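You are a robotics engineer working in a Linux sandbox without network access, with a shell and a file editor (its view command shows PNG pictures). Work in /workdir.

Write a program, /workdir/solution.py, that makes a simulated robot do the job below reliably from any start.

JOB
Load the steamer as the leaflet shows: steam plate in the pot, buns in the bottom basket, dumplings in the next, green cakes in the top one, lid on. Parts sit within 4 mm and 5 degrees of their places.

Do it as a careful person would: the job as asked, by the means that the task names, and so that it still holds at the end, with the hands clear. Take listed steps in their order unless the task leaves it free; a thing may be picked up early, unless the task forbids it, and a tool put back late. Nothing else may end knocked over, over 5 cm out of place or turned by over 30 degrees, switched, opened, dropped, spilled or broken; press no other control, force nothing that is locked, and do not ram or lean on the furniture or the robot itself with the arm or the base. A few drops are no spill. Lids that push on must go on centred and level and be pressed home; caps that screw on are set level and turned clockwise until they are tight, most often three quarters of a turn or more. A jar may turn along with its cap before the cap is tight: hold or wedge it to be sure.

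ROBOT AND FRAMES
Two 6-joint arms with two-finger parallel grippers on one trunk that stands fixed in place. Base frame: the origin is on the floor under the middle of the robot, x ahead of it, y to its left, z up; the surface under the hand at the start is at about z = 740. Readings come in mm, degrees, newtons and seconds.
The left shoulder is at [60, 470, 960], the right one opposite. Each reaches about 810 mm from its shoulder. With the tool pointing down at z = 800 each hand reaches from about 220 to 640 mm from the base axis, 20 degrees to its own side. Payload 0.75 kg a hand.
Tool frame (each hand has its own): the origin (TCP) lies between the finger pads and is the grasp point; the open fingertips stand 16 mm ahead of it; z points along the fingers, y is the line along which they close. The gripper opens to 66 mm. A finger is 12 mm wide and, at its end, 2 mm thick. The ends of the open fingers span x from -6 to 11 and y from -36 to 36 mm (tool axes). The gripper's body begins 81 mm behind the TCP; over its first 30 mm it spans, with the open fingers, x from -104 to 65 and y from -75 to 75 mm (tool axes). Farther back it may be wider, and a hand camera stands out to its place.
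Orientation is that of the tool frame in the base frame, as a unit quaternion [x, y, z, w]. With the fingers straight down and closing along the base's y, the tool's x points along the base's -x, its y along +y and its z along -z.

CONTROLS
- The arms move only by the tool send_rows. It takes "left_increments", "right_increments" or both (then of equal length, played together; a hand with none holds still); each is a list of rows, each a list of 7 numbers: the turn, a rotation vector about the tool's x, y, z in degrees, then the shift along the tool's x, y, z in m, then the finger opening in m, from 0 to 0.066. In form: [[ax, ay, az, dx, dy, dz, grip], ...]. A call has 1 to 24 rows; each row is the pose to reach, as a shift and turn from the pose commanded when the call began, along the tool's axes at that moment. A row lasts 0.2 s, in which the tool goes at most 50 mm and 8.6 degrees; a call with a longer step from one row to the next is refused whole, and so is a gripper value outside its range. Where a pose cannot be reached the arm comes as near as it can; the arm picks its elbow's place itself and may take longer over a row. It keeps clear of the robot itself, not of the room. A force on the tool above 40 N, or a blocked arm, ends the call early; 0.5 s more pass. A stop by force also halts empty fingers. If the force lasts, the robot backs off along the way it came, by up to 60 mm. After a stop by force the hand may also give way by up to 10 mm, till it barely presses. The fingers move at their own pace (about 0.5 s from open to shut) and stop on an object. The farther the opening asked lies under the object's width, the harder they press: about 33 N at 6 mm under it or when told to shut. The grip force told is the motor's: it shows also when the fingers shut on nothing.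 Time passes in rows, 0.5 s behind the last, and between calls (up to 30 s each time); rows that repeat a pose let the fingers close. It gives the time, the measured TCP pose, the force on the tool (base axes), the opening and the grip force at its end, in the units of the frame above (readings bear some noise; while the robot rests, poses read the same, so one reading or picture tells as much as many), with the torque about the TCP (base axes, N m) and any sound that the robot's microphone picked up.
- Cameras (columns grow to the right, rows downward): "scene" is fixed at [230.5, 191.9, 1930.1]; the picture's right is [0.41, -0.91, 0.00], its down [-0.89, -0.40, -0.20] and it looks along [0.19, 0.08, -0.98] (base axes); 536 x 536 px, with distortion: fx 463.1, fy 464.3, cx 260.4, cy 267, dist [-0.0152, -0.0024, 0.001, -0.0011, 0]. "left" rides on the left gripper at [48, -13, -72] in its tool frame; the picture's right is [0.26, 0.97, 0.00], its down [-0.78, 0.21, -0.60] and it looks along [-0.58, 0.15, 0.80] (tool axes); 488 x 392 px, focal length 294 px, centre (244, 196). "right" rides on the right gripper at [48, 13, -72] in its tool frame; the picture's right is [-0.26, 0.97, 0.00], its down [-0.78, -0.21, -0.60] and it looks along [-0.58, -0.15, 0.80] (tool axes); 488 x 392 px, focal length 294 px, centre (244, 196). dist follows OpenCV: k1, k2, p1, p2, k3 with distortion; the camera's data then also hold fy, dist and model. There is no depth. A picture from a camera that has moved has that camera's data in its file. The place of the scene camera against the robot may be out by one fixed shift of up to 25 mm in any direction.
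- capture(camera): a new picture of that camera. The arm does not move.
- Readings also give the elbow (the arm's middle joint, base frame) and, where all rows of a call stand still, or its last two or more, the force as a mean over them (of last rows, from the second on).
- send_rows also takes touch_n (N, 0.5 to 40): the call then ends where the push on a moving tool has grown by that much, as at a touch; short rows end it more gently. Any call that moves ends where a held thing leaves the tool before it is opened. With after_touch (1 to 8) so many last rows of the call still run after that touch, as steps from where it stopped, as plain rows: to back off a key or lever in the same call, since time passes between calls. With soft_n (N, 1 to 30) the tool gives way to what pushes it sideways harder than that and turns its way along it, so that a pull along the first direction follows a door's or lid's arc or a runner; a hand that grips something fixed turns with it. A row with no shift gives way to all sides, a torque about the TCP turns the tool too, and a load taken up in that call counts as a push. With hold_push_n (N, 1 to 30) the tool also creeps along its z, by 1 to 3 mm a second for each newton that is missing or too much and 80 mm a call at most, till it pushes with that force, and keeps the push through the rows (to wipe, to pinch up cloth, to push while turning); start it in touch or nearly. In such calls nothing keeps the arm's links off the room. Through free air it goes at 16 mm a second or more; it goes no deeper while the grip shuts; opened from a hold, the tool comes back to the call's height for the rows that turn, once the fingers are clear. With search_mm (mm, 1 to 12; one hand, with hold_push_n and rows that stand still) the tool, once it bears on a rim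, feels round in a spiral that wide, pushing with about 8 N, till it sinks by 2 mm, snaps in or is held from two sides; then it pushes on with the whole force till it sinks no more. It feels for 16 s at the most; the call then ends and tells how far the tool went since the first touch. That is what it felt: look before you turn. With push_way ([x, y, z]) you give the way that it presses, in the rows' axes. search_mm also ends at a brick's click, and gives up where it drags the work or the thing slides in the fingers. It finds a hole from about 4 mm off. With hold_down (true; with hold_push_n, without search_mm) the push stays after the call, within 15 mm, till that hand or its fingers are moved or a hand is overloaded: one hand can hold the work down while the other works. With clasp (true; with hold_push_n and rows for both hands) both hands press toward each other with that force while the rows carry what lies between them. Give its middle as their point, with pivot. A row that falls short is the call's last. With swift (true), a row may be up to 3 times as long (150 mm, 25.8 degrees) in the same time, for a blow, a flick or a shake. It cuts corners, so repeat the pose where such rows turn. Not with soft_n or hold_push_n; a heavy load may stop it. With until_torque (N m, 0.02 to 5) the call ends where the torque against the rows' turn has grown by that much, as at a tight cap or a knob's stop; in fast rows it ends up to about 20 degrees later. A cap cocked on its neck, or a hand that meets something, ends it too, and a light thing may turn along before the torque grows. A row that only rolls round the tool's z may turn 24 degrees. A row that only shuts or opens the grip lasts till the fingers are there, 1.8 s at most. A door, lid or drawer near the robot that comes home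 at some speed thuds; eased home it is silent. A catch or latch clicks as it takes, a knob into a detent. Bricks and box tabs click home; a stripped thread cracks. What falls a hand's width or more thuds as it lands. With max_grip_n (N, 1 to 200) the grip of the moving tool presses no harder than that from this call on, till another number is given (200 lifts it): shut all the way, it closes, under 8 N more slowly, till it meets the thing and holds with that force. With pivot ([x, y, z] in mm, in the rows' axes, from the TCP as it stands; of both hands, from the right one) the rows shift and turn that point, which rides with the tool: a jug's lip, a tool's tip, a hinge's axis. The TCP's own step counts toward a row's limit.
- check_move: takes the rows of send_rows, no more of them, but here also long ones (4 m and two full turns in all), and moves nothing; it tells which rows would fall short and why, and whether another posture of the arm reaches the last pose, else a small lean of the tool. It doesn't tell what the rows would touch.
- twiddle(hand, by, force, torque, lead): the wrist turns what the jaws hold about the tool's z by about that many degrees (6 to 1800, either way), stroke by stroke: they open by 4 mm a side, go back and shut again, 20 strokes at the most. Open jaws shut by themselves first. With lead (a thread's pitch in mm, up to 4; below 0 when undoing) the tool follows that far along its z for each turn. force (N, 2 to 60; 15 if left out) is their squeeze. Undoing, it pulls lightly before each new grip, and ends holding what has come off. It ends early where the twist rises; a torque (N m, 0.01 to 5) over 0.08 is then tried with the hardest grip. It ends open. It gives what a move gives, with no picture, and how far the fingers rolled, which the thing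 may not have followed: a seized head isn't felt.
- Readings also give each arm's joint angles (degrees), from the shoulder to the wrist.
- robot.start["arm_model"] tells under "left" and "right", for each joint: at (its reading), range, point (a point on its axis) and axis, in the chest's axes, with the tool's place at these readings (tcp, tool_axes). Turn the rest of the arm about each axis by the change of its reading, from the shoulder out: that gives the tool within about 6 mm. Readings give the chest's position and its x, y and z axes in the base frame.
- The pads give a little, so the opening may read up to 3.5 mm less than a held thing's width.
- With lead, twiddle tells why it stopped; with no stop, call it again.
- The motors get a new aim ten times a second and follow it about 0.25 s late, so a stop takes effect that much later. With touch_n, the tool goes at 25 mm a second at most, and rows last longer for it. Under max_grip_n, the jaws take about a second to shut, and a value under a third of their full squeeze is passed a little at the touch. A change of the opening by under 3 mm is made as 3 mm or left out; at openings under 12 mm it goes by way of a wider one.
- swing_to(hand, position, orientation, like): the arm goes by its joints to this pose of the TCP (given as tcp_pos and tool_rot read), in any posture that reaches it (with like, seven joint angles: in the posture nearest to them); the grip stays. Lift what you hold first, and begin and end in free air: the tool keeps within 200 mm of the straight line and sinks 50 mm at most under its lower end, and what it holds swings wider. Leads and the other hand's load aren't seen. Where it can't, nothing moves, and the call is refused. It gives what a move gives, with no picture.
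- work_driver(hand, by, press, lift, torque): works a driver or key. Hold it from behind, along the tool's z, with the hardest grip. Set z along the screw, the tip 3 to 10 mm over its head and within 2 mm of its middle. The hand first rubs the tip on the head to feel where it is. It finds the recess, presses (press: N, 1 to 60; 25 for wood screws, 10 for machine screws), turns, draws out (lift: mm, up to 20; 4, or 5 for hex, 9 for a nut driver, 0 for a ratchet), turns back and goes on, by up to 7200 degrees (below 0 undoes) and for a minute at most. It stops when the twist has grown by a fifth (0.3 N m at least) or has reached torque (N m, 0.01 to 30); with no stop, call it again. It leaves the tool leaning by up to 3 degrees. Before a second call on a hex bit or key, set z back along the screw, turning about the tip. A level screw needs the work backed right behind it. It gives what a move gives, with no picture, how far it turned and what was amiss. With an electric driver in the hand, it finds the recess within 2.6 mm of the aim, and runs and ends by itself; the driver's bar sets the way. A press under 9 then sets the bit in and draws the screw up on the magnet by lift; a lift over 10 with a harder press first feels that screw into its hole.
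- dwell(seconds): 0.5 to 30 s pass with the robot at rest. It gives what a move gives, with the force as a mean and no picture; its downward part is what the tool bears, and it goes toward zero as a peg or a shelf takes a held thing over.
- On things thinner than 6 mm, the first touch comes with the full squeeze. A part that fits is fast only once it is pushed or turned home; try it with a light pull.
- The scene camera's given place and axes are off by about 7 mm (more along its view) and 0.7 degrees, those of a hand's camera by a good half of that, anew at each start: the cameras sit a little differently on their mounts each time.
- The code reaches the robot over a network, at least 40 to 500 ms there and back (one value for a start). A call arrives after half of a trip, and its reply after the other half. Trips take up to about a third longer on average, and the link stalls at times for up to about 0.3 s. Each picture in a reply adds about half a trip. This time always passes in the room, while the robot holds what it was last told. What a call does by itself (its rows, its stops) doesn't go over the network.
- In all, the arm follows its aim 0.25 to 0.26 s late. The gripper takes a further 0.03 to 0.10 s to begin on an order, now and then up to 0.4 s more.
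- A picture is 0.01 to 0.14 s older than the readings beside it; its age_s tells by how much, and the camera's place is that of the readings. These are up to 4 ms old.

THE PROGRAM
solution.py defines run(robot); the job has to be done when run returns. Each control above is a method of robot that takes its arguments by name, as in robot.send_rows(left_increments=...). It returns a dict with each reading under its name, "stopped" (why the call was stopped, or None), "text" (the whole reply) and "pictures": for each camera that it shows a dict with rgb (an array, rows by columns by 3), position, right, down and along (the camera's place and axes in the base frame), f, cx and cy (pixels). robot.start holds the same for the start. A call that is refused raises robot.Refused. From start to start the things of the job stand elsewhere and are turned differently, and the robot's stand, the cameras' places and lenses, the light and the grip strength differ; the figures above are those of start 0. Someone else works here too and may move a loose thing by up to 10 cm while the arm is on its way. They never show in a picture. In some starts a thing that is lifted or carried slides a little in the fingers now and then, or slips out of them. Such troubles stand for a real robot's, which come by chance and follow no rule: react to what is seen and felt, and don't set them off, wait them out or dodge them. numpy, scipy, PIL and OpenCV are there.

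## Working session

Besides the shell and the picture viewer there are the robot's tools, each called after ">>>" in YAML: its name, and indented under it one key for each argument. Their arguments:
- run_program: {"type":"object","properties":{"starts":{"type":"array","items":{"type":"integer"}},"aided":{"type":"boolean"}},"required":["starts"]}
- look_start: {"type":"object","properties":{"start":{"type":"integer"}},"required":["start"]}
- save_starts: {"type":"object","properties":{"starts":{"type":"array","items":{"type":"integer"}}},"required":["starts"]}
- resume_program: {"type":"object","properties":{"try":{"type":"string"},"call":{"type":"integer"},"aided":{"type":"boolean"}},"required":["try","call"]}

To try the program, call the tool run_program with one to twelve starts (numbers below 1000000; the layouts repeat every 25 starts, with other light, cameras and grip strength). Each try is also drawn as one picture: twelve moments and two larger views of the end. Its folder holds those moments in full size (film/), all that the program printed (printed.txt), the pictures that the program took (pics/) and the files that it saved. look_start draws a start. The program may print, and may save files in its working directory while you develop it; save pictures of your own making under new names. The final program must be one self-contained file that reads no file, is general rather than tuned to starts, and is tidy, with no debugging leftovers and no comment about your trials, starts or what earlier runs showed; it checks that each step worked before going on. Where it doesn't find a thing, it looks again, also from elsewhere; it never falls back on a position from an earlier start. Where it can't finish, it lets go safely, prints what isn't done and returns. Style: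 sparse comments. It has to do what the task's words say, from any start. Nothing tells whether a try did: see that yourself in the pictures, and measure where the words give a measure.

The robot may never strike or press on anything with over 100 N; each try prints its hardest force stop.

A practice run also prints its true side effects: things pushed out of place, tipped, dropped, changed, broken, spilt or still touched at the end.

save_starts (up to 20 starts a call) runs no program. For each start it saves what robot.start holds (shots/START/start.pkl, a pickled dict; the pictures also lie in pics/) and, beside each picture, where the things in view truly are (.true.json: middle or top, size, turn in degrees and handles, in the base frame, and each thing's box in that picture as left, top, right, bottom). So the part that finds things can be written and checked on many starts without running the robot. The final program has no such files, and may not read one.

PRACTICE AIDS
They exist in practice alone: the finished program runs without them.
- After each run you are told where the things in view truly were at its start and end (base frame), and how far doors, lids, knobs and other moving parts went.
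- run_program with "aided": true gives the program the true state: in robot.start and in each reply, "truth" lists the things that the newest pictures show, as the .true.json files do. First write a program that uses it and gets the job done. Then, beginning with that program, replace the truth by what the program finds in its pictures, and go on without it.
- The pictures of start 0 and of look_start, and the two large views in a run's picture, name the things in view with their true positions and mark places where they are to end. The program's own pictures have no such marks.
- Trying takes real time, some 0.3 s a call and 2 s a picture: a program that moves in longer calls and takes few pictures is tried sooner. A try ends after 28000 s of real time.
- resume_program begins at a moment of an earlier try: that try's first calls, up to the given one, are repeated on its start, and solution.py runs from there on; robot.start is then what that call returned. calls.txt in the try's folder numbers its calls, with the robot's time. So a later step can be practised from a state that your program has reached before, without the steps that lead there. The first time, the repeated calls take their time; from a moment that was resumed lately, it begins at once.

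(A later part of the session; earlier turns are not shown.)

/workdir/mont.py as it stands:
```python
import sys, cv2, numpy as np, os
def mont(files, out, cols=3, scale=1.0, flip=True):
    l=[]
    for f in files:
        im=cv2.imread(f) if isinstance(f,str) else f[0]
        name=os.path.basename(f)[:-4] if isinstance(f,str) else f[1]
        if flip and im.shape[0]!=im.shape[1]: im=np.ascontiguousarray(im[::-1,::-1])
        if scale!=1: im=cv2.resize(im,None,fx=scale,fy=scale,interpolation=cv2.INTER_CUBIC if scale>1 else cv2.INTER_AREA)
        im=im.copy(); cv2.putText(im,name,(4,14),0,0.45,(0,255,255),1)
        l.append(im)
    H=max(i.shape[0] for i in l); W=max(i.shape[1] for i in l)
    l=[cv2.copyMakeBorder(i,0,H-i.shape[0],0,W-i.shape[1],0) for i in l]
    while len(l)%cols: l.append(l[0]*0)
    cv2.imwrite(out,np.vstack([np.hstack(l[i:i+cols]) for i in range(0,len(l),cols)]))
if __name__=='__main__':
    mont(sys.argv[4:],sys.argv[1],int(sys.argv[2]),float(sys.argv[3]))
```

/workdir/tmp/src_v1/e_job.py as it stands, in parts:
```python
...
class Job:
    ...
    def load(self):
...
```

```bash
cd /workdir && cat src/e_job.py && cat src/z_dev.py
```

```text
# ---------------------------------------------------------------- the job

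# Tool poses that sweep each arm's side of the table: x, y, z, yaw, lean, roll.
SURVEY = {
    'left': [(330, 700, 1010, 0, -12, 0), (400, 680, 1000, -30, -8, -15), (330, 600, 1020, -20, 10, 12),
             (430, 560, 1000, -55, 0, -20), (300, 480, 1020, 15, -15, -15), (380, 450, 1030, -25, 22, 10),
             (230, 400, 1020, -25, -18, 10), (420, 360, 1010, 0, 20, -18), (400, 280, 1000, 30, 0, -22),
             (330, 260, 1000, -20, 0, 22), (450, 220, 1010, -70, 0, 18), (300, 230, 1000, -60, -10, -15),
             (230, 130, 1000, -15, -20, 12), (370, 90, 1000, 15, 20, 0), (340, 40, 990, 45, 0, -20),
             (290, 50, 980, -50, -5, 20)],
    'right': [(250, -480, 1010, 20, -15, -10), (400, -480, 1010, 35, 0, -20), (520, -430, 1000, 45, 10, 15),
              (360, -450, 1000, 70, 0, 18), (480, -340, 1010, 50, 22, -10), (520, -260, 1000, 95, -5, -15),
              (400, -280, 1010, 10, 0, 20), (240, -280, 1010, 20, -18, -12), (330, -220, 1000, 60, 0, 20),
              (480, -160, 1010, 25, 25, -10), (400, -140, 1000, 60, 10, -22), (230, -100, 1000, 15, -20, -12),
              (370, -70, 1000, -5, 15, 12), (350, -50, 1010, 40, 22, -15), (300, -20, 1000, 15, 5, 22),
              (330, -100, 990, 80, -5, 10)]}
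COUNT = {'pot': 1, 'lid': 1, 'basket': 3, 'plate': 1, **FOOD}
# Where the leaflet puts things: height on the part below, and the foods' radius and first angle from the far handle.
SEAT = {('plate', 'pot'): 74., ('basket', 'pot'): 90., ('basket', 'basket'): 45., ('lid', 'basket'): 45.}
FLOOR = 12.
RINGS = {'bun': (41., 45.), 'dumpling': (44., 36.), 'cake': (44., 36.)}
BEARABLE = 45.


class Place:
    """Where a thing is to stand: on a part of the steamer, or freely on the table."""

    def __init__(self, kind, offset, base=None, yaw=None):
        self.kind, self.offset, self.base, self.yaw = kind, np.array(offset, float), base, yaw

    def thing(self):
        return Thing(self.kind, self.offset + (self.base.pos if self.base else 0))


class Job:
    def __init__(self, robot):
        self.robot, self.room = robot, Room()
        self.left, self.right = self.arms = Arm(robot, 'left'), Arm(robot, 'right')
        self.active, self.stack = None, []
        self.dice = np.random.default_rng(1)

    # ------------------------------------------------------------ moving about

    def rest(self, arm):
        return arm.joints(np.array([290., 560. * SIDE[arm.hand], 1060.]), tool(0))

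    def travel(self, arm, q, opening=None):
        if self.active not in (None, arm):
            self.travel(self.active, self.rest(self.active))
        self.active = arm
        if not arm.in_step:
            arm.swing(arm.q)
        arm.opening = arm.opening if opening is None else opening
        arm.follow(self.room.route(arm, q, self.room.things))

    def vantage(self, arm, thing, back, like=None, apart=()):
        """Joints that show the thing, with the tool turned about as given and away from other lines of sight."""
        yaw, lean, far = np.mgrid[0:360:15., -15:61:15., 1:3.1:.5].reshape(3, -1)
        rot, radius = tool(yaw, lean), thing.shape.radius
        aim = np.outer(far, [5 - .5 * radius, 0, back + radius])
        pos = thing.middle - np.einsum('nij,nj->ni', rot, aim)
        cost = self.room.rate(arm, pos, rot, [], OPEN, self.room.things, margin=10)
        cost += 5 * (far - 1) + (lean / 40) ** 2 + between(rot, arm.pose()[1] if like is None else like) / 40
        eye = pos + rot @ arm.mount()[0]
        for other in apart:
            cost += 6 * ramp(unit(eye - thing.middle) @ unit(other - thing.middle), np.cos(.5), 1)
        order, skin = np.argsort(cost)[:25], thing.put(thing.shape.skin[::3] * [.9, .9, 1] + UP * 2)
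        best = min(order, key=lambda i: cost[i] + 12 * hidden(skin, eye[i], self.room.but(thing)).mean())
        if cost[best] > 100:
            raise Trouble('the %s cannot be looked at' % thing.kind)
        return arm.joints(pos[best], rot[best])

    def view(self, arm, thing, back=70., like=None, apart=()):
        self.travel(arm, self.vantage(arm, thing, back, like, apart), OPEN)
        return arm.look()

    # ------------------------------------------------------------ mapping

    def sweep(self, arm, jitter=0.):
        views = []
        for station in SURVEY[arm.hand]:
            station = station + self.dice.uniform(-1, 1, 6) * jitter * [25, 25, 10, 10, 5, 5]
            q = arm.joints(station[:3], tool(*station[3:]))
            if in_range(q) and self.room.gaps(*body(arm, q[None], OPEN), self.room.things).min() > 25:
                self.travel(arm, q, OPEN)
                views.append(arm.look())
        return views

    def spot_all(self, views):
        found = []
        for kind, count in COUNT.items():
            found += detect(kind, views, found)[:count]
        return found

    def align(self, arm, found, known):
        """Levels the arm's frame on the table and lays it over what the other arm has seen."""
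        flat = [t for t in found if t.tilt < 6 and abs(self.room.off_board(t.pos)) > 15]
        pairs = [(t.pos, k.pos) for t in found for k in known if t.kind == k.kind and norm(t.pos - k.pos) < 35]
        pairs, feet = np.reshape(pairs, (-1, 2, 3)), np.reshape([t.pos for t in flat], (-1, 3))

        def moved(points, v):
            rel = points - shoulder(arm.hand)
            tipped = rel + np.radians(v[1]) * np.cross(unit(np.cross(UP, rel)), rel)
            return shoulder(arm.hand) + tipped @ turn(UP * v[0]).T + v[2:]

        def errors(v):
            return np.r_[moved(feet, v)[:, 2] - self.room.level(feet),
                         (moved(pairs[:, 0], v) - pairs[:, 1])[:, :2].ravel() / 2, v / [1, .4, 8, 8, 6]]

        v = least_squares(errors, np.zeros(5), loss='soft_l1').x
        arm.cal[:2] += v[:2]
        arm.shift = arm.shift + v[2:]
        dbg('align', arm.hand, v, len(pairs), errors(v)[:len(feet)])

    def survey(self):
        for arm in self.arms[::-1]:
            arm.swing(self.rest(arm))
        views, features = {}, []
        for arm in self.arms:
            views[arm] = []
            for jitter in (0., 1., 1.):
                views[arm] += self.sweep(arm, jitter)
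                points, doubt = calibrate(arm, views[arm])
                dbg('calibrated', arm.hand, len(points), float(doubt), arm.cal)
                if doubt < .45:
                    break
            else:
                raise Trouble('the %s camera could not be calibrated' % arm.hand)
            features.append(points)
            arm.grey = table_grey(views[arm])
            for view in views[arm]:
                view.update()
            self.room.board = find_board(views[arm])
            self.align(arm, self.spot_all(views[arm]), self.room.things)
            for view in views[arm]:
                view.update()
            self.merge(arm, self.spot_all(views[arm]), views[arm])
        self.room.board = find_board(views[self.left] + views[self.right])
        pots = self.loose('pot')
        if not pots:
            raise Trouble('the pot was not found')
        self.stack = pots[:1]
        self.room.leaflet = find_leaflet(np.vstack(features), pots[0])
        self.room.extent = cv2.convexHull(np.float32([t.pos[:2] for t in self.room.things]))
        dbg('board', self.room.board, 'leaflet', self.room.leaflet)
        for t in self.room.things: dbg('thing', t.kind, t.middle, float(t.tilt), float(t.match), t.points, t.yaw)

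    def merge(self, arm, found, views):
        for thing in found:
            twins = [t for t in self.room.things if clash(t, thing)]
            if not twins:
                self.room.things.append(thing)
                if thing.kind == 'basket':
                    thing.yaw = slat_direction(thing, facing(thing, views))
            elif twins[0].kind == thing.kind in ('plate', *FOOD) and thing.pos[1] * SIDE[arm.hand] > 0:
                twins[0].become(thing)

    def loose(self, kind):
        return [t for t in self.room.things if t.kind == kind and t not in self.stack]

    def refit(self, thing, views, **spreads):
        """Updates the thing from the views. False if it is not there, None if they do not show its place."""
        seen = fit(thing, views, self.room.but(thing), **spreads)
        dbg('  refit', thing.kind, seen.middle, seen.middle - thing.middle, 'tilt', float(seen.tilt), 'match', float(seen.match), seen.points)
        if seen.points < 20:
            return None
        if seen.match > .42:
            thing.become(seen)
        return seen.match > .42

    def search(self, arm, thing):
        """Looks for a thing that is no longer where it was."""
        dbg('search', thing.kind, thing.pos)
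        self.room.things = self.room.but(thing)
        views, top = [], self.stack[-1]
        centre = Thing('lid', np.r_[thing.pos[:2], max(self.room.level(thing.pos), min(thing.pos[2], TABLE + 20))])
        levels = [TABLE] + [t.pos[2] + FLOOR - BOARD / 2 for t in self.stack if t.kind == 'basket'][-1:]
        for attempt in range(6):
            if attempt < 4:
                views.append(self.view(arm, centre, 110., apart=[v.pos for v in views]))
            else:
                views = self.sweep(self.arms[attempt % 2], 1.)
            found = [t for level in levels for t in detect(thing.kind, views, self.room.things, level)]
            if found:
                thing.become(min(found, key=lambda t: norm(t.pos - thing.pos)))
                self.room.things.append(thing)
                dbg('found', thing.pos)
                return
        raise Trouble('a %s was lost' % thing.kind)

    # ------------------------------------------------------------ planning

    def pick_costs(self, arm, thing, things, roomy=(18, 8)):
        pos, rot = around(thing, *grasps(thing.kind)[:2], YAWS)
        ways, width = [-rot[..., 2] * APPROACH, UP * LIFT], GRIPS[thing.kind][2]
        return np.array([self.room.rate(arm, pos, rot, ways, min(width + k, OPEN), things + [thing]) for k in roomy])

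    def put_costs(self, arm, goal, things, pos, rot, yaws):
        return self.room.rate(arm, *around(goal, pos, rot, yaws), [UP * LIFT], GRIPS[goal.kind][2] + 7, things)

    def plan(self, arm, thing, place):
        """Cost, tool pose and opening of the best grasp that also serves at the place."""
        others, (pos, rot, cost) = self.room.but(thing), grasps(thing.kind)
        pick = self.pick_costs(arm, thing, others) + cost[:, None]
        twist = 0. if None in (place.yaw, thing.yaw) else place.yaw - thing.yaw
        put = self.put_costs(arm, place.thing(), others, pos, rot, YAWS + twist)
        any_way = put.min(1, keepdims=True)
        if place.yaw is not None:
            any_way = np.minimum(any_way + 20, np.minimum(put, np.roll(put, len(YAWS) // 2, 1)))
        total = pick + any_way
        k, g, y = np.unravel_index(np.argmin(total), total.shape)
        pos, rot = around(thing, pos[g:g + 1], rot[g:g + 1], YAWS[y:y + 1])
        dbg('  plan', arm.hand, thing.kind, 'grasp', int(g), 'yaw', float(YAWS[y]), 'cost', float(pick[k, g, y]), float(total[k, g, y]))
        return total[k, g, y], pos[0, 0], rot[0, 0], min(GRIPS[thing.kind][2] + (18, 8)[k], OPEN)

    def level_spots(self, radius):
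        spots = GRID[::4, ::4].reshape(-1, 3)
        edge = self.room.off_board(spots)
        on_table = np.array([cv2.pointPolygonTest(self.room.extent, tuple(s[:2]), True) > 0 for s in spots])
        spots = spots[(edge < -28) | (on_table & (edge > radius + 8))]
        return spots + np.outer(self.room.level(spots), UP)

    def best_relay(self, thing, place, things):
        """Cost, arm, spot and food in the way for bringing the thing to where the left arm can take it on."""
        pos, rot, cost = grasps(thing.kind)
        final = self.put_costs(self.left, place.thing(), things, pos, rot, YAWS).min(1) + cost
        spots = self.level_spots(thing.shape.radius)
        gaps = np.array([norm((spots - t.pos)[:, :2]) - t.shape.radius - 14 * (t.kind == 'pot')
                         for t in things]) - thing.shape.radius
        movable = [thing.kind not in FOOD and t.kind in FOOD and t in self.room.but(*self.stack) for t in things]
        cleared = (gaps < 10) & np.array(movable)[:, None]
        room = np.where(cleared, 99, gaps).min(0)
        crowding = np.where(room > 8, 8 * np.exp(-abs(room) / 12) + 6 * cleared.sum(0), np.inf)
        best = np.inf, None, None, []
        for arm in self.arms:
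            pick, tried = self.pick_costs(arm, thing, things).min((0, 2)) + cost, []
            far = np.array([norm((spots - shoulder(hand))[:, :2]) for hand in ('left', arm.hand)])
            for i in np.argsort(crowding + (np.maximum(far - 560, 0) ** 2).sum(0) / 2500):
                if len(tried) < 10 and pick.min() + crowding[i] < best[0] and all(norm(spots[i] - s) > 25 for s in tried):
                    tried.append(spots[i])
                    there, rest = Thing(thing.kind, spots[i]), list(itertools.compress(things, ~cleared[:, i]))
                    total = ((pick + self.put_costs(arm, there, rest, pos, rot, YAWS).min(1)).min() + crowding[i]
                             + (self.pick_costs(self.left, there, rest, (18,)).min((0, 2)) + final).min())
                    if total < best[0]:
                        best = total, arm, spots[i], list(itertools.compress(things, cleared[:, i]))
        dbg('  relay', thing.kind, float(best[0]), best[1] and best[1].hand, best[2], [t.kind for t in best[3]])
        return best

    # ------------------------------------------------------------ handling

    def take(self, arm, thing, place):
        cost, pos, rot, opening = self.plan(arm, thing, place)
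        eye = pos - rot[..., 2] * APPROACH + rot @ arm.mount()[0]
        views = [self.view(arm, thing, like=rot, apart=[eye])]
        tilt = {'dumpling': 10., 'cake': 10.}.get(thing.kind, 2.)
        for attempt in range(5):
            before = thing.middle
            if not self.refit(thing, views[-1:], side=7., up=2., tilt=tilt):
                self.search(arm, thing)
                raise Trouble('the %s had been moved' % thing.kind)
            if attempt and norm(thing.middle - before) < 6:
                self.refit(thing, views[-2:], side=3., up=3., tilt=tilt)
                here = arm.pose()[0] + rot[..., 2] * APPROACH
                pos = pos + thing.middle - before
                if norm(pos - here) < 8:
                    break
            if thing.kind == 'basket':
                thing.yaw = slat_direction(thing, views[-1:])
            for other in self.room.but(thing, *self.stack):
                if norm(other.pos - thing.pos) < 110 + thing.shape.radius:
                    self.refit(other, views[-1:], side=4., up=1.5, tilt=2.)
            cost, pos, rot, opening = self.plan(arm, thing, place)
            if cost > 4 * BEARABLE:
                raise Trouble('the %s cannot be grasped there' % thing.kind)
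            self.travel(arm, arm.joints(pos - rot[..., 2] * APPROACH, rot), OPEN)
            views.append(arm.look())
        else:
            raise Trouble('the %s does not keep still' % thing.kind)
        arm.line(pos - rot[..., 2] * (APPROACH - 8), rot, opening=opening)
        arm.line(pos, rot)
        pos, rot = arm.pose()
        width, force = GRIPS[thing.kind][2:]
        arm.set_fingers(0., max_grip_n=force)
        dbg('grasped', thing.kind, arm.width, arm.pose()[0] - pos)
        if not width - 8 < arm.width < width + 6:
            raise Trouble('the grasp missed the %s' % thing.kind)
        self.room.things.remove(thing)
        arm.load = Thing(thing.kind, (thing.pos - pos) @ rot, thing.axis @ rot)
        arm.load.pos[1] += (GRIPS[thing.kind][0] * np.sign(arm.load.middle[1]) - arm.load.middle[1])
        arm.load.yaw = None if thing.yaw is None else thing.yaw - heading(rot)
        arm.line(pos + UP * LIFT, rot)

    def carried(self, arm):
        pos, rot = arm.pose()
        return Thing(arm.load.kind, pos + rot @ arm.load.pos, rot @ arm.load.axis)

    def check_load(self, arm, view, side=2.5, tilt=6.):
        guess = self.carried(arm)
        seen = fit(guess, [view], side=side, up=side, tilt=1. if guess.kind == 'bun' else tilt)
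        pos, rot = arm.pose()
        dbg('  load', (seen.middle - guess.middle) @ rot, 'axis', 57.3 * (seen.axis - guess.axis) @ rot, 'match', float(seen.match), seen.points, arm.width)
        if seen.points > 15 and seen.match > .35:
            arm.load.become(Thing(seen.kind, (seen.pos - pos) @ rot, seen.axis @ rot))
        elif arm.width < GRIPS[seen.kind][2] - 8:
            raise Trouble('the %s has slipped out' % seen.kind)

    def put_pose(self, arm, place, keep=False):
        """The tool pose that stands the load on its place: the best one, or the one turned as now."""
        (pos, rot), held = arm.pose(), self.carried(arm)
        pos, rot = (pos - held.pos) @ upright(held.axis), upright(held.axis).T @ rot
        yaws, extra = (np.zeros(1), 0) if keep else (np.arange(-180, 180, 5.), 0)
        if None not in (place.yaw, arm.load.yaw):
            twist = (place.yaw - arm.load.yaw - heading(rot) + 90) % 180 - 90
            yaws, extra = (yaws + twist * (abs(twist) < 15), 0) if keep else (yaws + twist, 20 * (yaws % 180 != 0))
        cost = self.put_costs(arm, place.thing(), self.room.things, pos[None], rot[None], yaws)[0] + extra
        if not keep and cost.min() > 4 * BEARABLE:
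            raise Trouble('the %s cannot be put down as it is held' % held.kind)
        pos, rot = around(place.thing(), pos[None], rot[None], yaws[[np.argmin(cost)]])
        dbg('  put', float(cost.min()), pos[0, 0], float(heading(rot[0, 0])))
        return pos[0, 0], rot[0, 0]

    def put(self, arm, thing, place):
        if thing.kind not in FOOD:
            self.check_load(arm, arm.look())
        pos, rot = self.put_pose(arm, place)
        self.travel(arm, arm.joints(pos + UP * LIFT, rot))
        view = arm.look()
        self.check_load(arm, view)
        if place.base:
            seen = fit(place.base, [view], self.room.but(place.base) + [self.carried(arm)], side=2., up=.7, tilt=.3)
            dbg('  base', seen.pos - place.base.pos, float(seen.match), seen.points)
            if seen.points > 40 and seen.match > .5:
                place.base.pos = seen.pos
        pos, rot = self.put_pose(arm, place, keep=True)
        if thing.kind not in FOOD:
            arm.settle(pos + UP * 16, rot)
            self.check_load(arm, arm.look(), 1.5, 3.)
            pos, rot = self.put_pose(arm, place, keep=True)
        arm.line(pos - UP * (0. if thing.kind in FOOD else 2.), rot, pace=8.)
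        thing.become(place.thing())
        thing.yaw = None if arm.load.yaw is None else arm.load.yaw + heading(arm.pose()[1])
        self.room.things.append(thing)
        arm.load = None
        arm.set_fingers(min(GRIPS[thing.kind][2] + (7 if thing.kind in FOOD else 14), OPEN))
        arm.line(pos + UP * LIFT, rot)

    def transfer(self, arm, thing, place):
        dbg('TRANSFER', arm.hand, thing.kind, thing.pos, place.thing().pos)
        try:
            self.take(arm, thing, place)
            self.put(arm, thing, place)
        except Trouble:
            self.let_go(arm, thing)
            raise

    def let_go(self, arm, thing):
        held = arm.load is not None
        if held:
            thing.become(self.carried(arm))
            thing.axis, arm.load = UP, None
        if arm.opening < OPEN:
            arm.set_fingers(min(GRIPS[thing.kind][2] + 10, OPEN))
            pos, rot = arm.pose()
            arm.line(pos - rot[..., 2] * 30, rot)
        if held:
            self.search(arm, thing)

    def measure(self, thing, count=2, tilt=2.):
        """Fits a part of the steamer, and what it stands on, from fresh views."""
        views = []
        for _ in range(count):
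            views.append(self.view(self.left, thing, apart=[v.pos for v in views]))
        return self.refit(thing, views, side=4., up=3., tilt=tilt), views

    def relay(self, thing, place, to_beat=np.inf, reserved=()):
        """Sets the thing down where the left arm gets at it well, if that is better than the given cost."""
        cost, arm, spot, in_way = self.best_relay(thing, place, self.room.but(thing) + list(reserved))
        if min(cost, to_beat) > 3 * BEARABLE:
            raise Trouble('the %s is out of reach' % thing.kind)
        if cost < to_beat:
            for food in in_way:
                self.relay(food, Place(food.kind, UP * 140, self.stack[0]), reserved=[Thing(thing.kind, spot)])
            self.transfer(arm, thing, Place(thing.kind, spot))

    def bring(self, thing, place):
        direct = self.plan(self.left, thing, place)[0]
        if direct > 22:
            self.relay(thing, place, direct)
        self.transfer(self.left, thing, place)

    def seated(self, thing, place):
        food = thing.kind in FOOD
        there, views = self.measure(thing, 1 if food else 2, 6. if food else 2.)
        if not there:
            self.search(self.left, thing)
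            return False
        self.refit(place.base, views, side=1.5, up=1., tilt=.3)
        off = thing.pos - place.thing().pos
        if thing.kind == 'basket':
            thing.yaw = slat_direction(thing, views)
        dbg('SEATED', thing.kind, off, float(thing.tilt), thing.yaw, place.yaw)
        return norm(off[:2]) < 3.5 and abs(off[2]) < 4 and thing.tilt < (12 if food else 1.8)

    def fill(self, place):
        thing = None
        for attempt in range(5):
            try:
                if thing not in self.room.things:
                    choice = self.loose(place.kind)
                    if not choice:
                        return False
                    thing = min(choice, key=lambda t: norm(t.pos - shoulder('left')))
                self.bring(thing, place)
                if self.seated(thing, place):
                    self.stack.append(thing)
                    return True
            except Trouble as trouble:
                dbg('TROUBLE', trouble)
                if attempt >= 2: return False  # dbg
        return False

    def load(self):
        self.survey()
        pot = base = self.stack[0]
        pot.yaw = handle_direction(pot, self.measure(pot, 3)[1])
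        dbg('pot', pot.pos, float(pot.yaw))
        if not self.fill(Place('plate', UP * SEAT['plate', 'pot'], pot)):
            raise Trouble('plate')
        for food, count in FOOD.items():
            if not self.fill(Place('basket', UP * SEAT['basket', base.kind], base, pot.yaw)):
                raise Trouble('basket')
            base, (radius, first) = self.stack[-1], RINGS[food]
            slots = circle(count) @ turn(UP * (pot.yaw + first)).T * radius + UP * FLOOR
            for slot in sorted(slots, key=lambda s: -norm(base.pos + s - shoulder('left'))):
                if not self.fill(Place(food, slot, base)):
                    print('not done:', food)
        if not self.fill(Place('lid', UP * SEAT['lid', 'basket'], base)):
            raise Trouble('lid')
        self.travel(self.left, self.rest(self.left))


def run(robot):
    Job(robot).load()


# dev logging
import pickle as _pk, time as _time, traceback as _tb, sys as _sys
_FITS, _JOB = [], []
class _Spy:
    def __init__(s, robot):
        s._r = robot; s.start = robot.start; s.Refused = robot.Refused; s.log = [('start', {}, s._strip(robot.start))]
    def _strip(s, r):
        r = dict(r)
        if r.get('pictures'): r['pictures'] = {k: {a: b for a, b in v.items() if a != 'rgb'} for k, v in r['pictures'].items()}
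        return r
    def __getattr__(s, name):
        def call(**k):
            try: r = getattr(s._r, name)(**k)
            except s.Refused as e:
                s.log.append((name, k, {'refused': str(e)})); raise
            s.log.append((name, k, s._strip(r))); return r
        return call
_look, _fit, _init = Arm.look, fit, Job.__init__
def _spy_look(arm):
    v = _look(arm); v.index = len(SPY.log) - 1; return v
def _spy_init(job, robot):
    _init(job, robot); _JOB.append(job)
def fit(thing, views, others=(), **k):
    out = _fit(thing, views, others, **k); t = lambda o: (o.kind, o.pos.copy(), o.axis.copy())
    _FITS.append(dict(call=len(SPY.log), by=_sys._getframe(1).f_code.co_name + '<' + _sys._getframe(2).f_code.co_name, guess=t(thing), views=[(v.index, v.arm.hand, v.width) for v in views], others=[t(o) for o in others], k=k, out=t(out), match=out.match, points=out.points))
    return out
Arm.look, Job.__init__ = _spy_look, _spy_init
_run = run
def run(robot, where='.'):
    global SPY
    SPY = spy = _Spy(robot); t = _time.time(); c = _time.process_time()
    try: _run(spy)
    except Exception: print(_tb.format_exc()[-1500:])
    finally:
        if where == '.':
            _pk.dump(spy.log, open('log.pkl', 'wb'))
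            open('notes.txt', 'w').write('\n'.join(_NOTES))
        _pk.dump(dict(fits=_FITS, arms={a.hand: (a.cal, a.shift, a.grey) for a in _JOB[0].arms}), open(where + '/fits.pkl', 'wb'))
        print('calls', len(spy.log), 'real', round(_time.time() - t), 'cpu', round(_time.process_time() - c))
```

```bash
cd /workdir && cat dev.py && cat ev.py && cat moves.py && cat tmp/t10.py && ls runs | tail -20 && ls probes tmp | head -80
```

```text
"""Offline helpers: load the sources and recorded runs."""
import glob, pickle, json, sys, os, time
import numpy as np, cv2
np.set_printoptions(precision=2, suppress=True, linewidth=200)
from mont import mont
SRC = sorted(glob.glob('/workdir/src/[a-y]_*.py'))
for _f in SRC: exec(compile(open(_f).read(), _f, 'exec'))
def loadlog(run):
    log = pickle.load(open(f'{run}/log.pkl', 'rb'))
    files = [f for f in sorted(glob.glob(f'{run}/pics/*.png'), key=lambda f: int(os.path.basename(f).split('_')[0])) if not os.path.basename(f).startswith('000')]
    caps = [e for e in log if e[0] == 'capture']
    for e, f in zip(caps, files):
        assert e[1]['camera'] in f
        e[2]['pictures'][e[1]['camera']]['file'] = f
    return log
def withrgb(p):
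    return dict(p, rgb=np.ascontiguousarray(cv2.imread(p['file'])[..., ::-1]))
class Fake:
    def __init__(s, log): s.start = log[0][2]
def survey(run):
    log = loadlog(run); out = {}
    for h in ('left', 'right'):
        a = Arm(Fake(log), h)
        out[h] = a, [View(a, withrgb(e[2]['pictures'][h])) for e in log if e[0] == 'capture' and e[1]['camera'] == h]
    truth = {(t['name'], tuple(t['centre'])): t for e in log for t in e[2].get('truth') or []}
    return out, list(truth.values())
def draw(view, things, k=1., crop=None):
    im = cv2.resize(view.rgb[..., ::-1], None, fx=k, fy=k, interpolation=cv2.INTER_CUBIC).copy()
    for t in things:
        if unit(t.middle - view.pos) @ view.axes[:, 2] < .3: continue
        for pts, col, own in curves(t, view):
            px = view.project(pts); ok = sample(view.free, px) > .9
            if ok.any(): ok[ok] = ~hidden(pts[ok], view.pos, [o for o in things if o is not t] + [t] * own)
            for p in (px[ok] + .5) * k - .5: cv2.circle(im, tuple((p * 16).astype(int)), 14, (255, 0, 255) if col else (0, 255, 255), -1, cv2.LINE_AA, 4)
    if crop is not None:
        c = ((view.project(crop[0][None])[0] + .5) * k).astype(int); r = crop[1]
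        im = cv2.getRectSubPix(im, (2 * r, 2 * r), tuple(map(float, c)))
    return np.ascontiguousarray(im[::-1, ::-1])
KIND = lambda n: [k for k in ('pot', 'plate', 'basket', 'lid', 'bun', 'dumpling', 'cake', 'board') if k in n][0]
class End(BaseException): pass
class Replay:
    class Refused(Exception): pass
    def __init__(s, run, stop=None):
        s.log = loadlog(run); s.start = s.log[0][2]; s.i = 1; s.stop = stop or len(s.log)
    def __getattr__(s, name):
        def call(**k):
            if s.i >= s.stop or s.log[s.i][0] != name: raise End('%d %s' % (s.i, name))
            r = dict(s.log[s.i][2]); s.i += 1
            if 'refused' in r: raise s.Refused(r['refused'])
            if r.get('pictures'): r['pictures'] = {h: withrgb(p) for h, p in r['pictures'].items()}
            return r
        return call
def replay(run, stop=None, fn='load'):
    r = Replay(run, stop); job = Job(r)
    try: getattr(job, fn)()
    except End as e: print('end', e)
    except Trouble as e: print('trouble', e)
    return job
def spy_fits(run, stop=None):
    """Replays a run; returns job and list of (call index, guess, views, others, kwargs, result)."""
    global fit
    r = Replay(run, stop); job = Job(r); fits = []; real = fit
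    def spy(thing, views, others=(), **k):
        out = real(thing, views, others, **k); fits.append((r.i, thing.copy(), list(views), [o.copy() for o in others], k, out)); return out
    fit = spy
    try: job.load()
    except (End, Trouble) as e: print('end', e)
    fit = real
    return job, fits
class Run:
    def __init__(s, run):
        s.name = run; s.log = loadlog(run); d = pickle.load(open(run + '/fits.pkl', 'rb')); s.fits = d['fits']; s.arms = {}
        for h, (cal, shift, grey) in d['arms'].items():
            a = s.arms[h] = Arm(Fake(s.log), h); a.cal, a.shift, a.grey = cal, shift, grey
        s.first = next(i for i, e in enumerate(s.log) if e[0] == 'capture' and e[1]['camera'] == 'right')
    def view(s, index, hand=None, width=None):
        hand = s.log[index][1]['camera']; a = s.arms[hand]
        a.width = width or next(e[2][hand + '_gripper_width'] for e in s.log[index::-1] if hand + '_gripper_width' in e[2])
        v = View(a, withrgb(s.log[index][2]['pictures'][hand])); v.index = index; return v
    def case(s, f):
        return Thing(*f['guess']), [s.view(*v) for v in f['views']], [Thing(*o) for o in f['others']], f['k'], Thing(*f['out'])
"""Compare measured seats with the truth in aided logs."""
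import sys, pickle, re, numpy as np
np.set_printoptions(precision=1, suppress=True, linewidth=200)
KIND = lambda n: [k for k in ('pot', 'plate', 'basket', 'lid', 'bun', 'dumpling', 'cake', 'board') if k in n][0]
RINGS = {'bun': (41., 45., 4), 'dumpling': (44., 36., 5), 'cake': (44., 36., 5)}
def final(run):
    """Last truth of what is in the steamer, by level."""
    log = pickle.load(open(run + '/log.pkl', 'rb')); pot = None; levels = {}; parts = {}
    for i, e in enumerate(log):
        T = e[2].get('truth') or []
        if e[0] != 'capture': continue
        for t in T:
            if KIND(t['name']) == 'pot': pot = t
        if pot is None: continue
        near = [t for t in T if np.hypot(*(np.array(t['centre'][:2]) - pot['centre'][:2])) < 75 and t['centre'][2] < 1000]
        for t in near:
            k = KIND(t['name']); z = t['centre'][2]
            if k in ('plate', 'lid'): parts[k] = (t, pot)
            if k == 'basket' and abs((z - 856 + 22) % 45 - 22) < 3: parts['b%d' % round((z - 856) / 45)] = (t, pot)
        for lv in range(3):
            b = parts.get('b%d' % lv)
            food = [t for t in near if KIND(t['name']) in RINGS and 0 < t['foot_top_z'][0] - (830 + 45 * lv) < 20]
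            if b and food and len(food) >= len(levels.get(lv, ([],))[0]): levels[lv] = (food, b[0], pot)
    return parts, levels
if __name__ == '__main__':
    for run in sys.argv[1:]:
        parts, levels = final(run); out = [run[5:]]
        for k in ('plate', 'b0', 'b1', 'b2', 'lid'):
            if k in parts:
                t, p = parts[k]; d = np.array(t['centre']) - p['centre']
                out.append('%s %d,%d t%d' % (k, d[0], d[1], t['tilt']) + (' y%d' % ((t['yaw'] - p['yaw'] + 90) % 180 - 90) if k[0] == 'b' else ''))
            else: out.append(k + ' MISSING')
        print(' | '.join(out)); out = []
        for lv, (food, b, p) in sorted(levels.items()):
            o = []
            for t in food:
                r, a0, n = RINGS[KIND(t['name'])]; a = np.radians(p['yaw'] + a0 + np.arange(n) * 360 / n)
                d = np.array(t['centre'][:2]) - b['centre'][:2] - r * np.c_[np.cos(a), np.sin(a)]
                o.append('%.1f' % np.hypot(*d.T).min() + ('/t%d' % t['tilt'] if t['tilt'] > 1 else ''))
            out.append('%s: %s' % (','.join(sorted({KIND(t['name']) for t in food})), ' '.join(o)))
        print('     ', ' | '.join(out))
"""Things seen at a place on the table where nothing of the kind was put or seen before (after the survey)."""
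import sys, pickle, glob, json, numpy as np
KIND = lambda n: [k for k in ('pot', 'plate', 'basket', 'lid', 'bun', 'dumpling', 'cake', 'board') if k in n][0]
for run in sys.argv[1:]:
    log = pickle.load(open(run + '/log.pkl', 'rb')); seen = {}; out = []; held = {}; drops = []
    for i, (n, k, e) in enumerate(log):
        for h in ('left', 'right'):
            if h + '_tcp_pos' in e:
                if e[h + '_grasp_force'] > 1.5: drops.append(np.array(e[h + '_tcp_pos']))
        for t in e.get('truth') or []:
            kd, c = KIND(t['name']), np.array(t['centre'])
            if kd == 'board' or c[2] > 792: continue
            old = seen.setdefault(kd, [])
            if any(np.linalg.norm(c - o[0]) < 8 for o in old): continue
            same = [o for o in old if abs(o[1] - t['yaw']) < .5 and np.linalg.norm(c - o[0]) < 130]
            byhand = any(np.linalg.norm(c - d) < (100 if kd == 'basket' else 30) for d in drops[-8:])
            if not byhand and (same or i > 70): out.append('%d %s %s t%d%s' % (i, kd, c.astype(int), t['tilt'], ' from %s seen %d' % (same[-1][0].astype(int), same[-1][2]) if same else ''))
            old.append((c, t['yaw'], i))
    print(run[5:], '; '.join(out))
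import sys; sys.path.insert(0,'/workdir')
from dev import *
def held_modes(arm, thing, rot, pos):
    pinch = pos + rot @ PINCH; basket = thing.kind == 'basket'
    turns = rot.T * np.array([[2.5 if basket else 1.], [4.], [2.5 if basket else 1.]])
    return np.vstack([np.c_[rot.T * np.array([[3.], [.5], [3.]]), np.zeros((3, 3))], np.c_[np.cross(np.radians(turns), thing.middle - pinch), turns]])
for r in ('runs/011_start0', 'runs/011_start4'):
  R = Run(r)
  for f in R.fits:
    if f['by'].startswith('check_load') and f['guess'][0] not in FOOD:
        g, views, others, k, out = R.case(f); v = views[0]; pos, rot = v.arm.pose(v.q)
        new = fit(g, views, modes=held_modes(v.arm, g, rot, pos))
        T = [t for t in R.log[v.index][2]['truth'] if g.kind in t['name'] and norm(t['centre'] - g.middle) < 30]
        print(f['call'], g.kind, 'old', (out.middle - pos) @ rot, '%.2f' % f['match'], 'new', (new.middle - pos) @ rot, 57.3 * new.axis[:3] @ rot[:, :2], '%.2f %d' % (new.match, new.points), 'tilt %.1f' % new.tilt, 
              *([T[0]['tilt'], T[0]['centre'] - new.middle, (T[0]['yaw'] + 90) % 180 - 90] if T else []), '%.1f' % slat_direction(new, views) if g.kind == 'basket' else '')
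008_start0
009_start1
009_start10
009_start13
009_start14
009_start15
009_start17
009_start18
009_start20
009_start23
009_start24
009_start3
009_start6
010_start0
010_start1
010_start4
011_start0
011_start1
011_start4
012_start0
probes:
settle.py

tmp:
a.png
b.png
cal0left.pkl
cal0right.pkl
cal16left.pkl
cal16right.pkl
cal22left.pkl
cal22right.pkl
cal4left.pkl
cal4right.pkl
cal9.pkl
layouts.txt
leaf0.png
m0.pkl
m16.pkl
m22.pkl
m4.pkl
o2
r4.txt
sc0.png
sc12.png
sc18.png
sc24.png
sc6.png
src_v1
t1.py
t10.py
t2.py
t3.py
t4.py
t5.py
t6.py
t7.py
t8.py
t9.py
w11.png
w2.png
w3.png
w4.png
w6.png
```

View /workdir/start0/pics/000_scene.png

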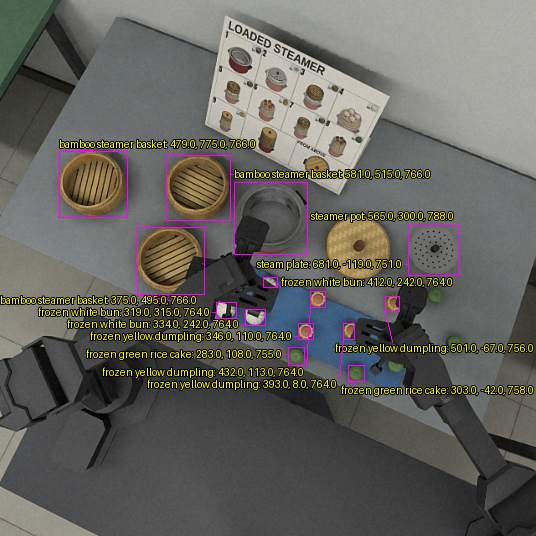

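```bash
cd /workdir && grep -v '   follow\|   route' runs/011_start0/notes.txt | cut -c1-170 | sed -n 28,130p; cat runs/011_start0/calls.txt | tail -3
```

```text
75 pot [558.6 306.2 741.6] -30.00
75   plan left plate grasp 0 yaw 0.00 cost inf inf
75   relay plate 28.07 right [402.  12. 748.] ['dumpling']
75   relay dumpling 2.99 left [462. 624. 740.] []
75 TRANSFER left dumpling [389.4  12.6 748.6] [462. 624. 740.]
75   plan left dumpling grasp 2 yaw 300.00 cost 0.57 0.73
78   refit dumpling [389.8  12.7 764.4] [0.2 0.1 0.6] tilt 0.48 match 0.70 68
78   refit dumpling [341.9 114.2 763.9] [0. 0. 0.] tilt 0.50 match 0.00 0
78   refit dumpling [427.9 118.  763.8] [0. 0. 0.] tilt 0.19 match 0.00 0
78   refit cake [298.4 -40.2 759.5] [-1.6 -1.2  0.7] tilt 0.74 match 0.88 49
78   plan left dumpling grasp 2 yaw 310.00 cost 0.53 0.70
80   refit dumpling [389.4  12.7 764.1] [-0.5 -0.  -0.3] tilt 1.02 match 0.66 68
80   refit dumpling [389.5  12.6 764. ] [ 0.2 -0.1 -0.1] tilt 0.52 match 0.68 136
84 grasped dumpling 34.10 [-0.3  0.9 -2.5]
85   put 0.89 [462.5 624.2 760.1] 30.00
88   load [ 0.  -0.6 -2.9] axis [0.5 0.1 0. ] match 0.62 42 34.10
88   put 2.34 [462.2 624.8 757.2] 29.86
91 TRANSFER right plate [ 679.4 -112.   740.7] [402.  12. 748.]
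91   plan right plate grasp 9 yaw 20.00 cost 12.59 14.29
94   refit plate [ 679.  -111.7  751.8] [-0.4  0.3  0.1] tilt 0.22 match 0.85 127
94   refit cake [ 562.4 -154.3  752.2] [0. 0. 0.] tilt 3.47 match 0.00 0
94   plan right plate grasp 9 yaw 20.00 cost 12.67 14.36
96   refit plate [ 679.2 -112.3  751.2] [ 0.2 -0.6 -0.6] tilt 0.59 match 0.80 105
96   refit plate [ 679.  -112.1  751.5] [-0.2  0.1  0.3] tilt 0.33 match 0.76 231
100 grasped plate 16.90 [ 0.9 -0.7  0.2]
102   load [-0.1  0.2 -0.2] axis [ 1.  -0.4 -0.9] match 0.55 52 16.90
102   put 1.80 [404.1  10.3 769.8] 134.95
105   load [ 4.9  0.1 -0.6] axis [ 3.7 -0.9 -2.9] match 0.41 54 16.90
105   put 1.28 [400.3  13.9 772.4] 135.29
109   load [ 0.4  0.3 -0.5] axis [-0.2  0.4  0.1] match 0.37 54 16.90
109   put 1.28 [400.1  14.6 772.2] 135.10
112 TRANSFER left plate [402.  12. 748.] [558.6 306.2 815.6]
112   plan left plate grasp 2 yaw 310.00 cost 4.41 6.74
117   refit plate [403.3  19.9 760.4] [1.3 7.9 1.4] tilt 0.27 match 0.80 107
117   refit dumpling [341.9 114.2 763.9] [0. 0. 0.] tilt 0.50 match 0.00 0
117   refit dumpling [427.9 118.  763.8] [0. 0. 0.] tilt 0.19 match 0.00 0
117   refit dumpling [499.  -63.4 754.1] [-0.  -1.4  0.3] tilt 0.25 match 0.81 28
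117   refit cake [278.  112.4 757.4] [0. 0. 0.] tilt 14.58 match 0.00 0
117   refit cake [ 357.5 -120.7  759.8] [-1.1 -1.2  0.5] tilt 0.53 match 0.93 88
117   refit cake [298.4 -40.2 759.5] [0. 0. 0.] tilt 0.74 match 0.00 0
117   plan left plate grasp 2 yaw 310.00 cost 4.28 6.61
119   refit plate [403.4  20.  760.2] [ 0.   0.1 -0.2] tilt 0.61 match 0.83 91
119   refit plate [403.3  20.  760.5] [-0.   0.   0.3] tilt 0.36 match 0.80 198
123 grasped plate 16.90 [ 0.7 -1.4  0.1]
125   load [ 0.5  0.9 -0. ] axis [-0.1  0.2 -0. ] match 0.69 48 17.20
125   put 6.81 [559.  305.2 834.9] -5.33
127   load [ 0.7 -0.9  0.2] axis [-0.   0.1  0. ] match 0.67 48 16.90
127   base [1.2 0.5 0.3] 0.21 60
127   put 6.45 [559.7 306.  835. ] -5.33
131   load [ 0.   0.  -0.2] axis [0.5 0.1 0. ] match 0.69 48 16.90
131   put 7.05 [559.8 306.  834.8] -5.56
138   refit plate [558.9 302.7 826.1] [ 0.3 -3.5 -0.5] tilt 0.11 match 0.89 225
138   refit pot [559.  306.3 790.3] [0.3 0.2 0.2] tilt 0.11 match 0.74 415
138 SEATED plate [-0.1 -3.5 -0.7] 0.11 None None
138   plan left basket grasp 6 yaw 340.00 cost 1.73 1.81
138 TRANSFER left basket [367.1 499.1 741.1] [559.  306.2 831.8]
138   plan left basket grasp 6 yaw 340.00 cost 1.73 1.81
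140   refit basket [366.9 499.3 767.5] [-0.3 -0.   0.4] tilt 0.35 match 0.91 177
140   refit bun [405.5 326.  765.4] [0. 0. 0.] tilt 1.77 match 0.00 0
140   refit bun [312.8 319.  766.2] [0. 0. 0.] tilt 0.11 match 0.00 0
140   refit dumpling [462.  624.  755.2] [0. 0. 0.] tilt 0.00 match 0.00 0
140   plan left basket grasp 6 yaw 340.00 cost 1.73 1.81
142   refit basket [367.9 498.9 767.3] [ 1.  -0.4 -0.2] tilt 1.72 match 0.93 64
142   refit basket [367.  499.3 767.8] [-0.9  0.4  0.5] tilt 0.73 match 0.88 240
146 grasped basket 10.80 [-0.4 -0.1 -0.5]
148   load [-1.6 -0.5 -0.7] axis [0.6 1.3 0. ] match 0.79 17 10.80
148   put 0.07 [573.1 381.5 870.5] -8.91
150   load [ 0.4 -0.5 -0.1] axis [-0.1  0.4  0. ] match 0.85 17 10.80
150   base [0. 0. 0.] 0.00 0
150   put 0.07 [573.5 381.9 871. ] -8.91
154   load [ 0.   0.2 -0.2] axis [-0.2 -0.1 -0. ] match 0.84 17 10.80
154   put 0.07 [573.4 381.8 870.7] -8.91
161   refit basket [557.8 307.1 857.6] [-1.2  0.8 -0.2] tilt 0.48 match 0.85 363
161   refit pot [559.2 306.2 790.2] [ 0.2 -0.1 -0.1] tilt 0.12 match 0.90 19
161 SEATED basket [-1.   0.8 -0.2] 0.48 -29.425966 -30.00
161   plan left bun grasp 7 yaw 90.00 cost 3.75 9.42
161 TRANSFER left bun [312.8 319.  749.7] [597.6 317.6 843.6]
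161   plan left bun grasp 7 yaw 90.00 cost 3.75 9.42
163   refit bun [312.7 318.6 766.2] [-0.1 -0.4  0. ] tilt 0.15 match 0.82 48
163   refit bun [406.9 326.7 765.4] [ 1.3  0.7 -0.1] tilt 1.77 match 0.75 21
163   refit bun [406.  246.3 766.1] [0. 0. 0.] tilt 2.62 match 0.00 0
163   refit bun [328.4 246.2 766.1] [0. 0. 0.] tilt 1.77 match 0.00 0
163   plan left bun grasp 7 yaw 90.00 cost 3.76 9.43
165   refit bun [312.7 317.9 765.8] [ 0.  -0.6 -0.4] tilt 0.31 match 0.33 48
165 search bun [312.6 318.6 749.7]
167 found [312.6 319.4 748.6]
167 TROUBLE the bun had been moved
167   plan left bun grasp 7 yaw 100.00 cost 4.22 9.89
167 TRANSFER left bun [312.6 319.4 748.6] [597.6 317.6 843.6]
167   plan left bun grasp 7 yaw 100.00 cost 4.22 9.89
169   refit bun [312.7 318.4 765.8] [-0.3 -0.5  0.7] tilt 2.50 match 0.81 48
169   refit bun [407.  326.5 765.1] [ 0.1 -0.2 -0.2] tilt 1.86 match 0.76 19
169   refit bun [406.  246.3 766.1] [0. 0. 0.] tilt 2.62 match 0.00 0
169   refit bun [328.4 246.2 766.1] [0. 0. 0.] tilt 1.77 match 0.00 0
169   plan left bun grasp 7 yaw 100.00 cost 4.03 9.70
171   refit bun [312.5 318.5 765.3] [-0.2  0.1 -0.5] tilt 2.52 match 0.22 48
171 search bun [312.2 318.9 749.3]
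173 found [313.4 320.1 748. ]
173 TROUBLE the bun had been moved
173   plan left bun grasp 7 yaw 100.00 cost 4.09 9.76
173 TRANSFER left bun [313.4 320.1 748. ] [597.6 317.6 843.6]
173   plan left bun grasp 7 yaw 100.00 cost 4.09 9.76
175   refit bun [312.3 318.3 765.3] [-0.9 -0.3  0.9] tilt 5.19 match 0.80 48
621 1523.2 s send_rows
622 1523.6 s capture
623 1528.8 s send_rows
```

View /workdir/tmp/leaf0.png

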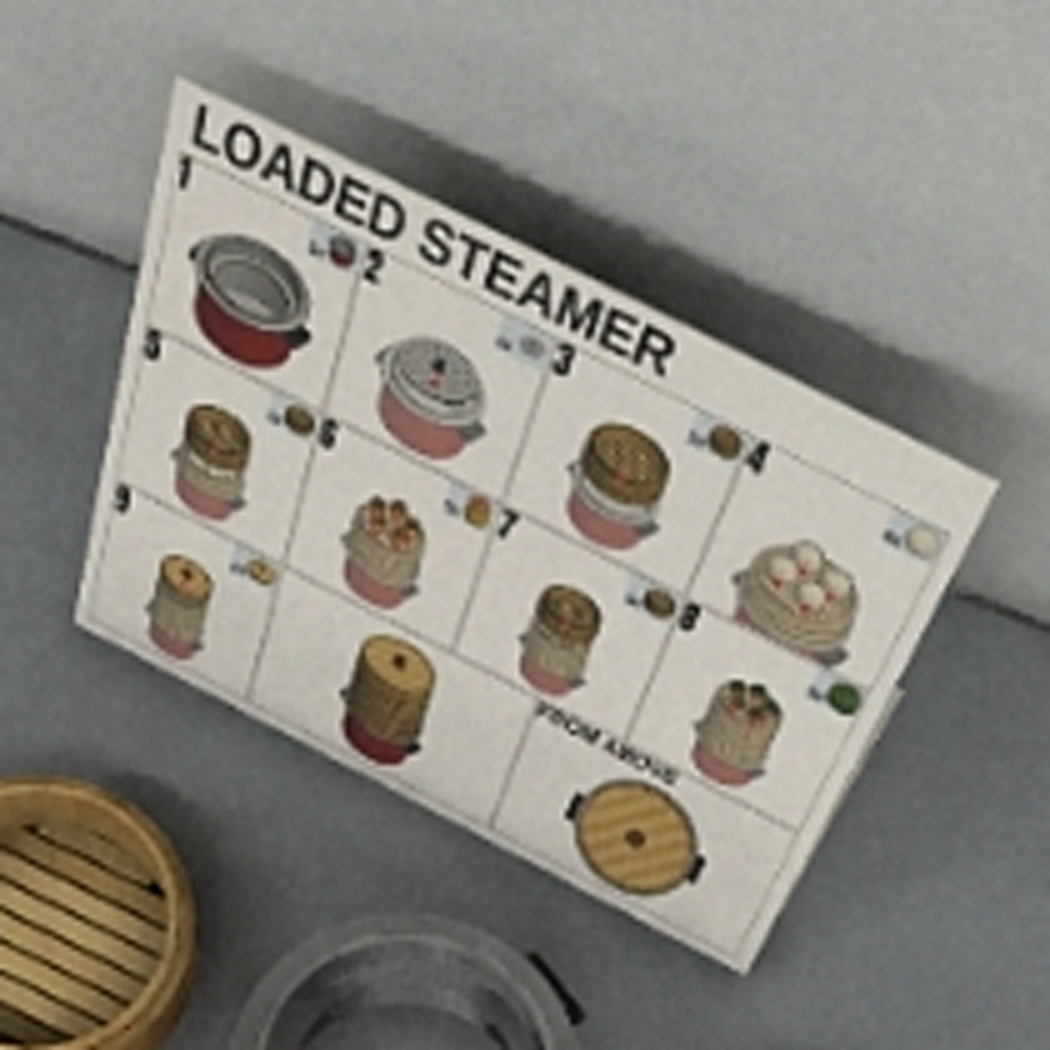

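```bash
cd /workdir && python3 - <<'E'
import pickle,glob
for r in sorted(glob.glob('runs/01[01]_*')):
    log=pickle.load(open(r+'/log.pkl','rb'))
    for i,(n,k,e) in enumerate(log):
        if e.get('stopped'):
            h='left' if 'left_increments' in k else 'right'
            print(r,i,repr(e['stopped']),e[h+'_gripper_width'],log[i-1][2].get(h+'_gripper_width'),e[h+'_tcp_pos'], log[i-1][2].get(h+'_tcp_pos'))
            t=e['text']
print(t)
E
cat probes/settle.py; cat runs/012_start0/notes.txt | tail -40 | cut -c1-200
```

```text
runs/011_start0 353 'stopped in row 8 (left hand): the held thing left the tool; the commanded pose is now the measured one' 12.1 34.1 [393.6, -35.6, 826.7] [392.7, -36.6, 772.3]
runs/011_start0 368 'stopped in row 11 (left hand): the held thing left the tool; the commanded pose is now the measured one' 3.7 35.0 [497.4, 120.2, 959.9] [395.6, -33.7, 824.2]
runs/011_start1 100 'stopped in row 7 (right hand): the held thing left the tool; the commanded pose is now the measured one' 12.1 37.8 [363.3, -65.8, 820.1] [365.0, -63.4, 771.2]
runs/011_start4 114 'stopped in row 7 (right hand): the held thing left the tool; the commanded pose is now the measured one' 0.0 17.0 [637.7, -270.2, 810.8] [639.0, -270.5, 761.9]
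runs/011_start4 331 'stopped in row 8 (left hand): the held thing left the tool; the commanded pose is now the measured one' 45.1 None [558.1, 234.7, 876.8] None
runs/011_start4 421 'stopped in row 8 (left hand): the held thing left the tool; the commanded pose is now the measured one' 45.2 None [557.8, 235.4, 876.1] None
runs/011_start4 539 'stopped in row 7 (left hand): the force on the tool passed its limit at 44 N (the readings are from after the stop); the commanded pose is now the measured one' 3.2 None [503.3, 163.4, 933.7] None
time: 1156.1
left_tcp_pos: [503.3, 163.4, 933.7]
left_tool_rot: [0.556, 0.829, -0.009, 0.068]
left_force: [-3.8, 3.6, -0.5]
left_moment: [-0.2, -0.06, -0.05]
left_gripper_width: 3.2
left_grasp_force: 32.7
left_joint angles: [34.3, 33.6, 0.0, 65.1, 1.0, 73.6, -33.6]
left_elbow: [238.1, 348.1, 1177.1]
right_tcp_pos: [292.4, -547.2, 1059.9]
right_tool_rot: [0.008, 0.999, 0.047, 0.018]
right_force: [0.5, -0.7, 0.3]
right_moment: [0.05, 0.04, 0.03]
right_gripper_width: 66.0
right_grasp_force: 0.1
right_joint angles: [-23.0, -21.6, 0.0, 112.1, 5.7, 89.8, -22.2]
right_elbow: [9.2, -448.1, 1260.9]
left joints allow a turn about the tool's z of: [140.0, -200.0]
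chest position: [-0.1, -0.1, 960.0]
chest axes: [[1.0, -0.0001, 0.0], [0.0001, 1.0, 0.0], [0.0, 0.0, 1.0]]
stops so far: 1, the hardest at 44 N
stopped in row 7 (left hand): the force on the tool passed its limit at 44 N (the readings are from after the stop); the commanded pose is now the measured one
def run(robot):
    job = Job(robot); a = job.left
    # fingers are around a dumpling: squeeze hard, let go
    a.aim = a.q
    a.set_fingers(0., max_grip_n=200); print('squeezed', a.width, robot.dwell(seconds=1)['left_grasp_force'])
    a.set_fingers(60.)
    p, r = a.pose(); a.line(p + UP * 80, r); a.swing(a.q)
    for k, d in enumerate([(0, 0, 60), (0, 0, -45), (40, 60, 50), (0, 0, -45), (-40, 30, 50), (0, 0, -45), (0, 30, 50), (0, 0, -45), (3, 0, 0), (0, 0, 3)]):
        p, r = a.pose(); a.line(p + d, r); out = [a.pose()[0] - p - d]
        for n in range(3):
            q = a.pose()[0]
            if n < 2: a.note(robot.dwell(seconds=1.))
            else: a.set_fingers(40. + 20 * (k % 2), max_grip_n=4)
            out.append(a.pose()[0] - q)
        print(d, *[np.round(o, 1) for o in out])
6    follow left 9 [ 1.3 -1.4  7.5] [ 0.  -1.   0.4  0.  -0.6 -0.1] 60.10
8    follow left 8 [ 0.8 -0.2  3.8] [-0.  -0.1 -0.4  0.2  0.3  0.1] 60.10
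13    follow left 6 [-0.2 -0.3 -2.9] [-0.   0.3  0.1 -0.1 -0.2  0.3] 41.10
17    follow left 10 [-1.1 -0.7 -0.3] [-0.1  0.1 -0.1 -0.1  0.2 -0. ] 60.10
22    follow left 6 [-0.8  1.3 -4. ] [ 0.1  0.1  0.6 -0.2 -0.4  0.1] 41.10
26    follow left 8 [-1.5  1.8  0.9] [-0.  -0.3  0.3  0.1  0.3 -0.1] 60.10
31    follow left 6 [-0.6  0.9 -1. ] [ 0.  -0.2  0.6 -0.  -0.5  0.4] 41.10
35    follow left 7 [-0.4  0.5 -0.2] [-0.  -0.   0.1  0.   0.1  0. ] 60.10
40    follow left 6 [ 0.3 -1.  -0.9] [-0.   0.3 -0.3 -0.1  0.1 -0.2] 41.10
44    follow left 3 [-0.5 -1.3 -0.9] [-0.2  0.1 -0.  -0.  -0.2 -0.1] 60.10
49    follow left 3 [ 0.2 -1.   1.1] [ 0.   0.  -0.2 -0.2  0.1  0.1] 41.10
```

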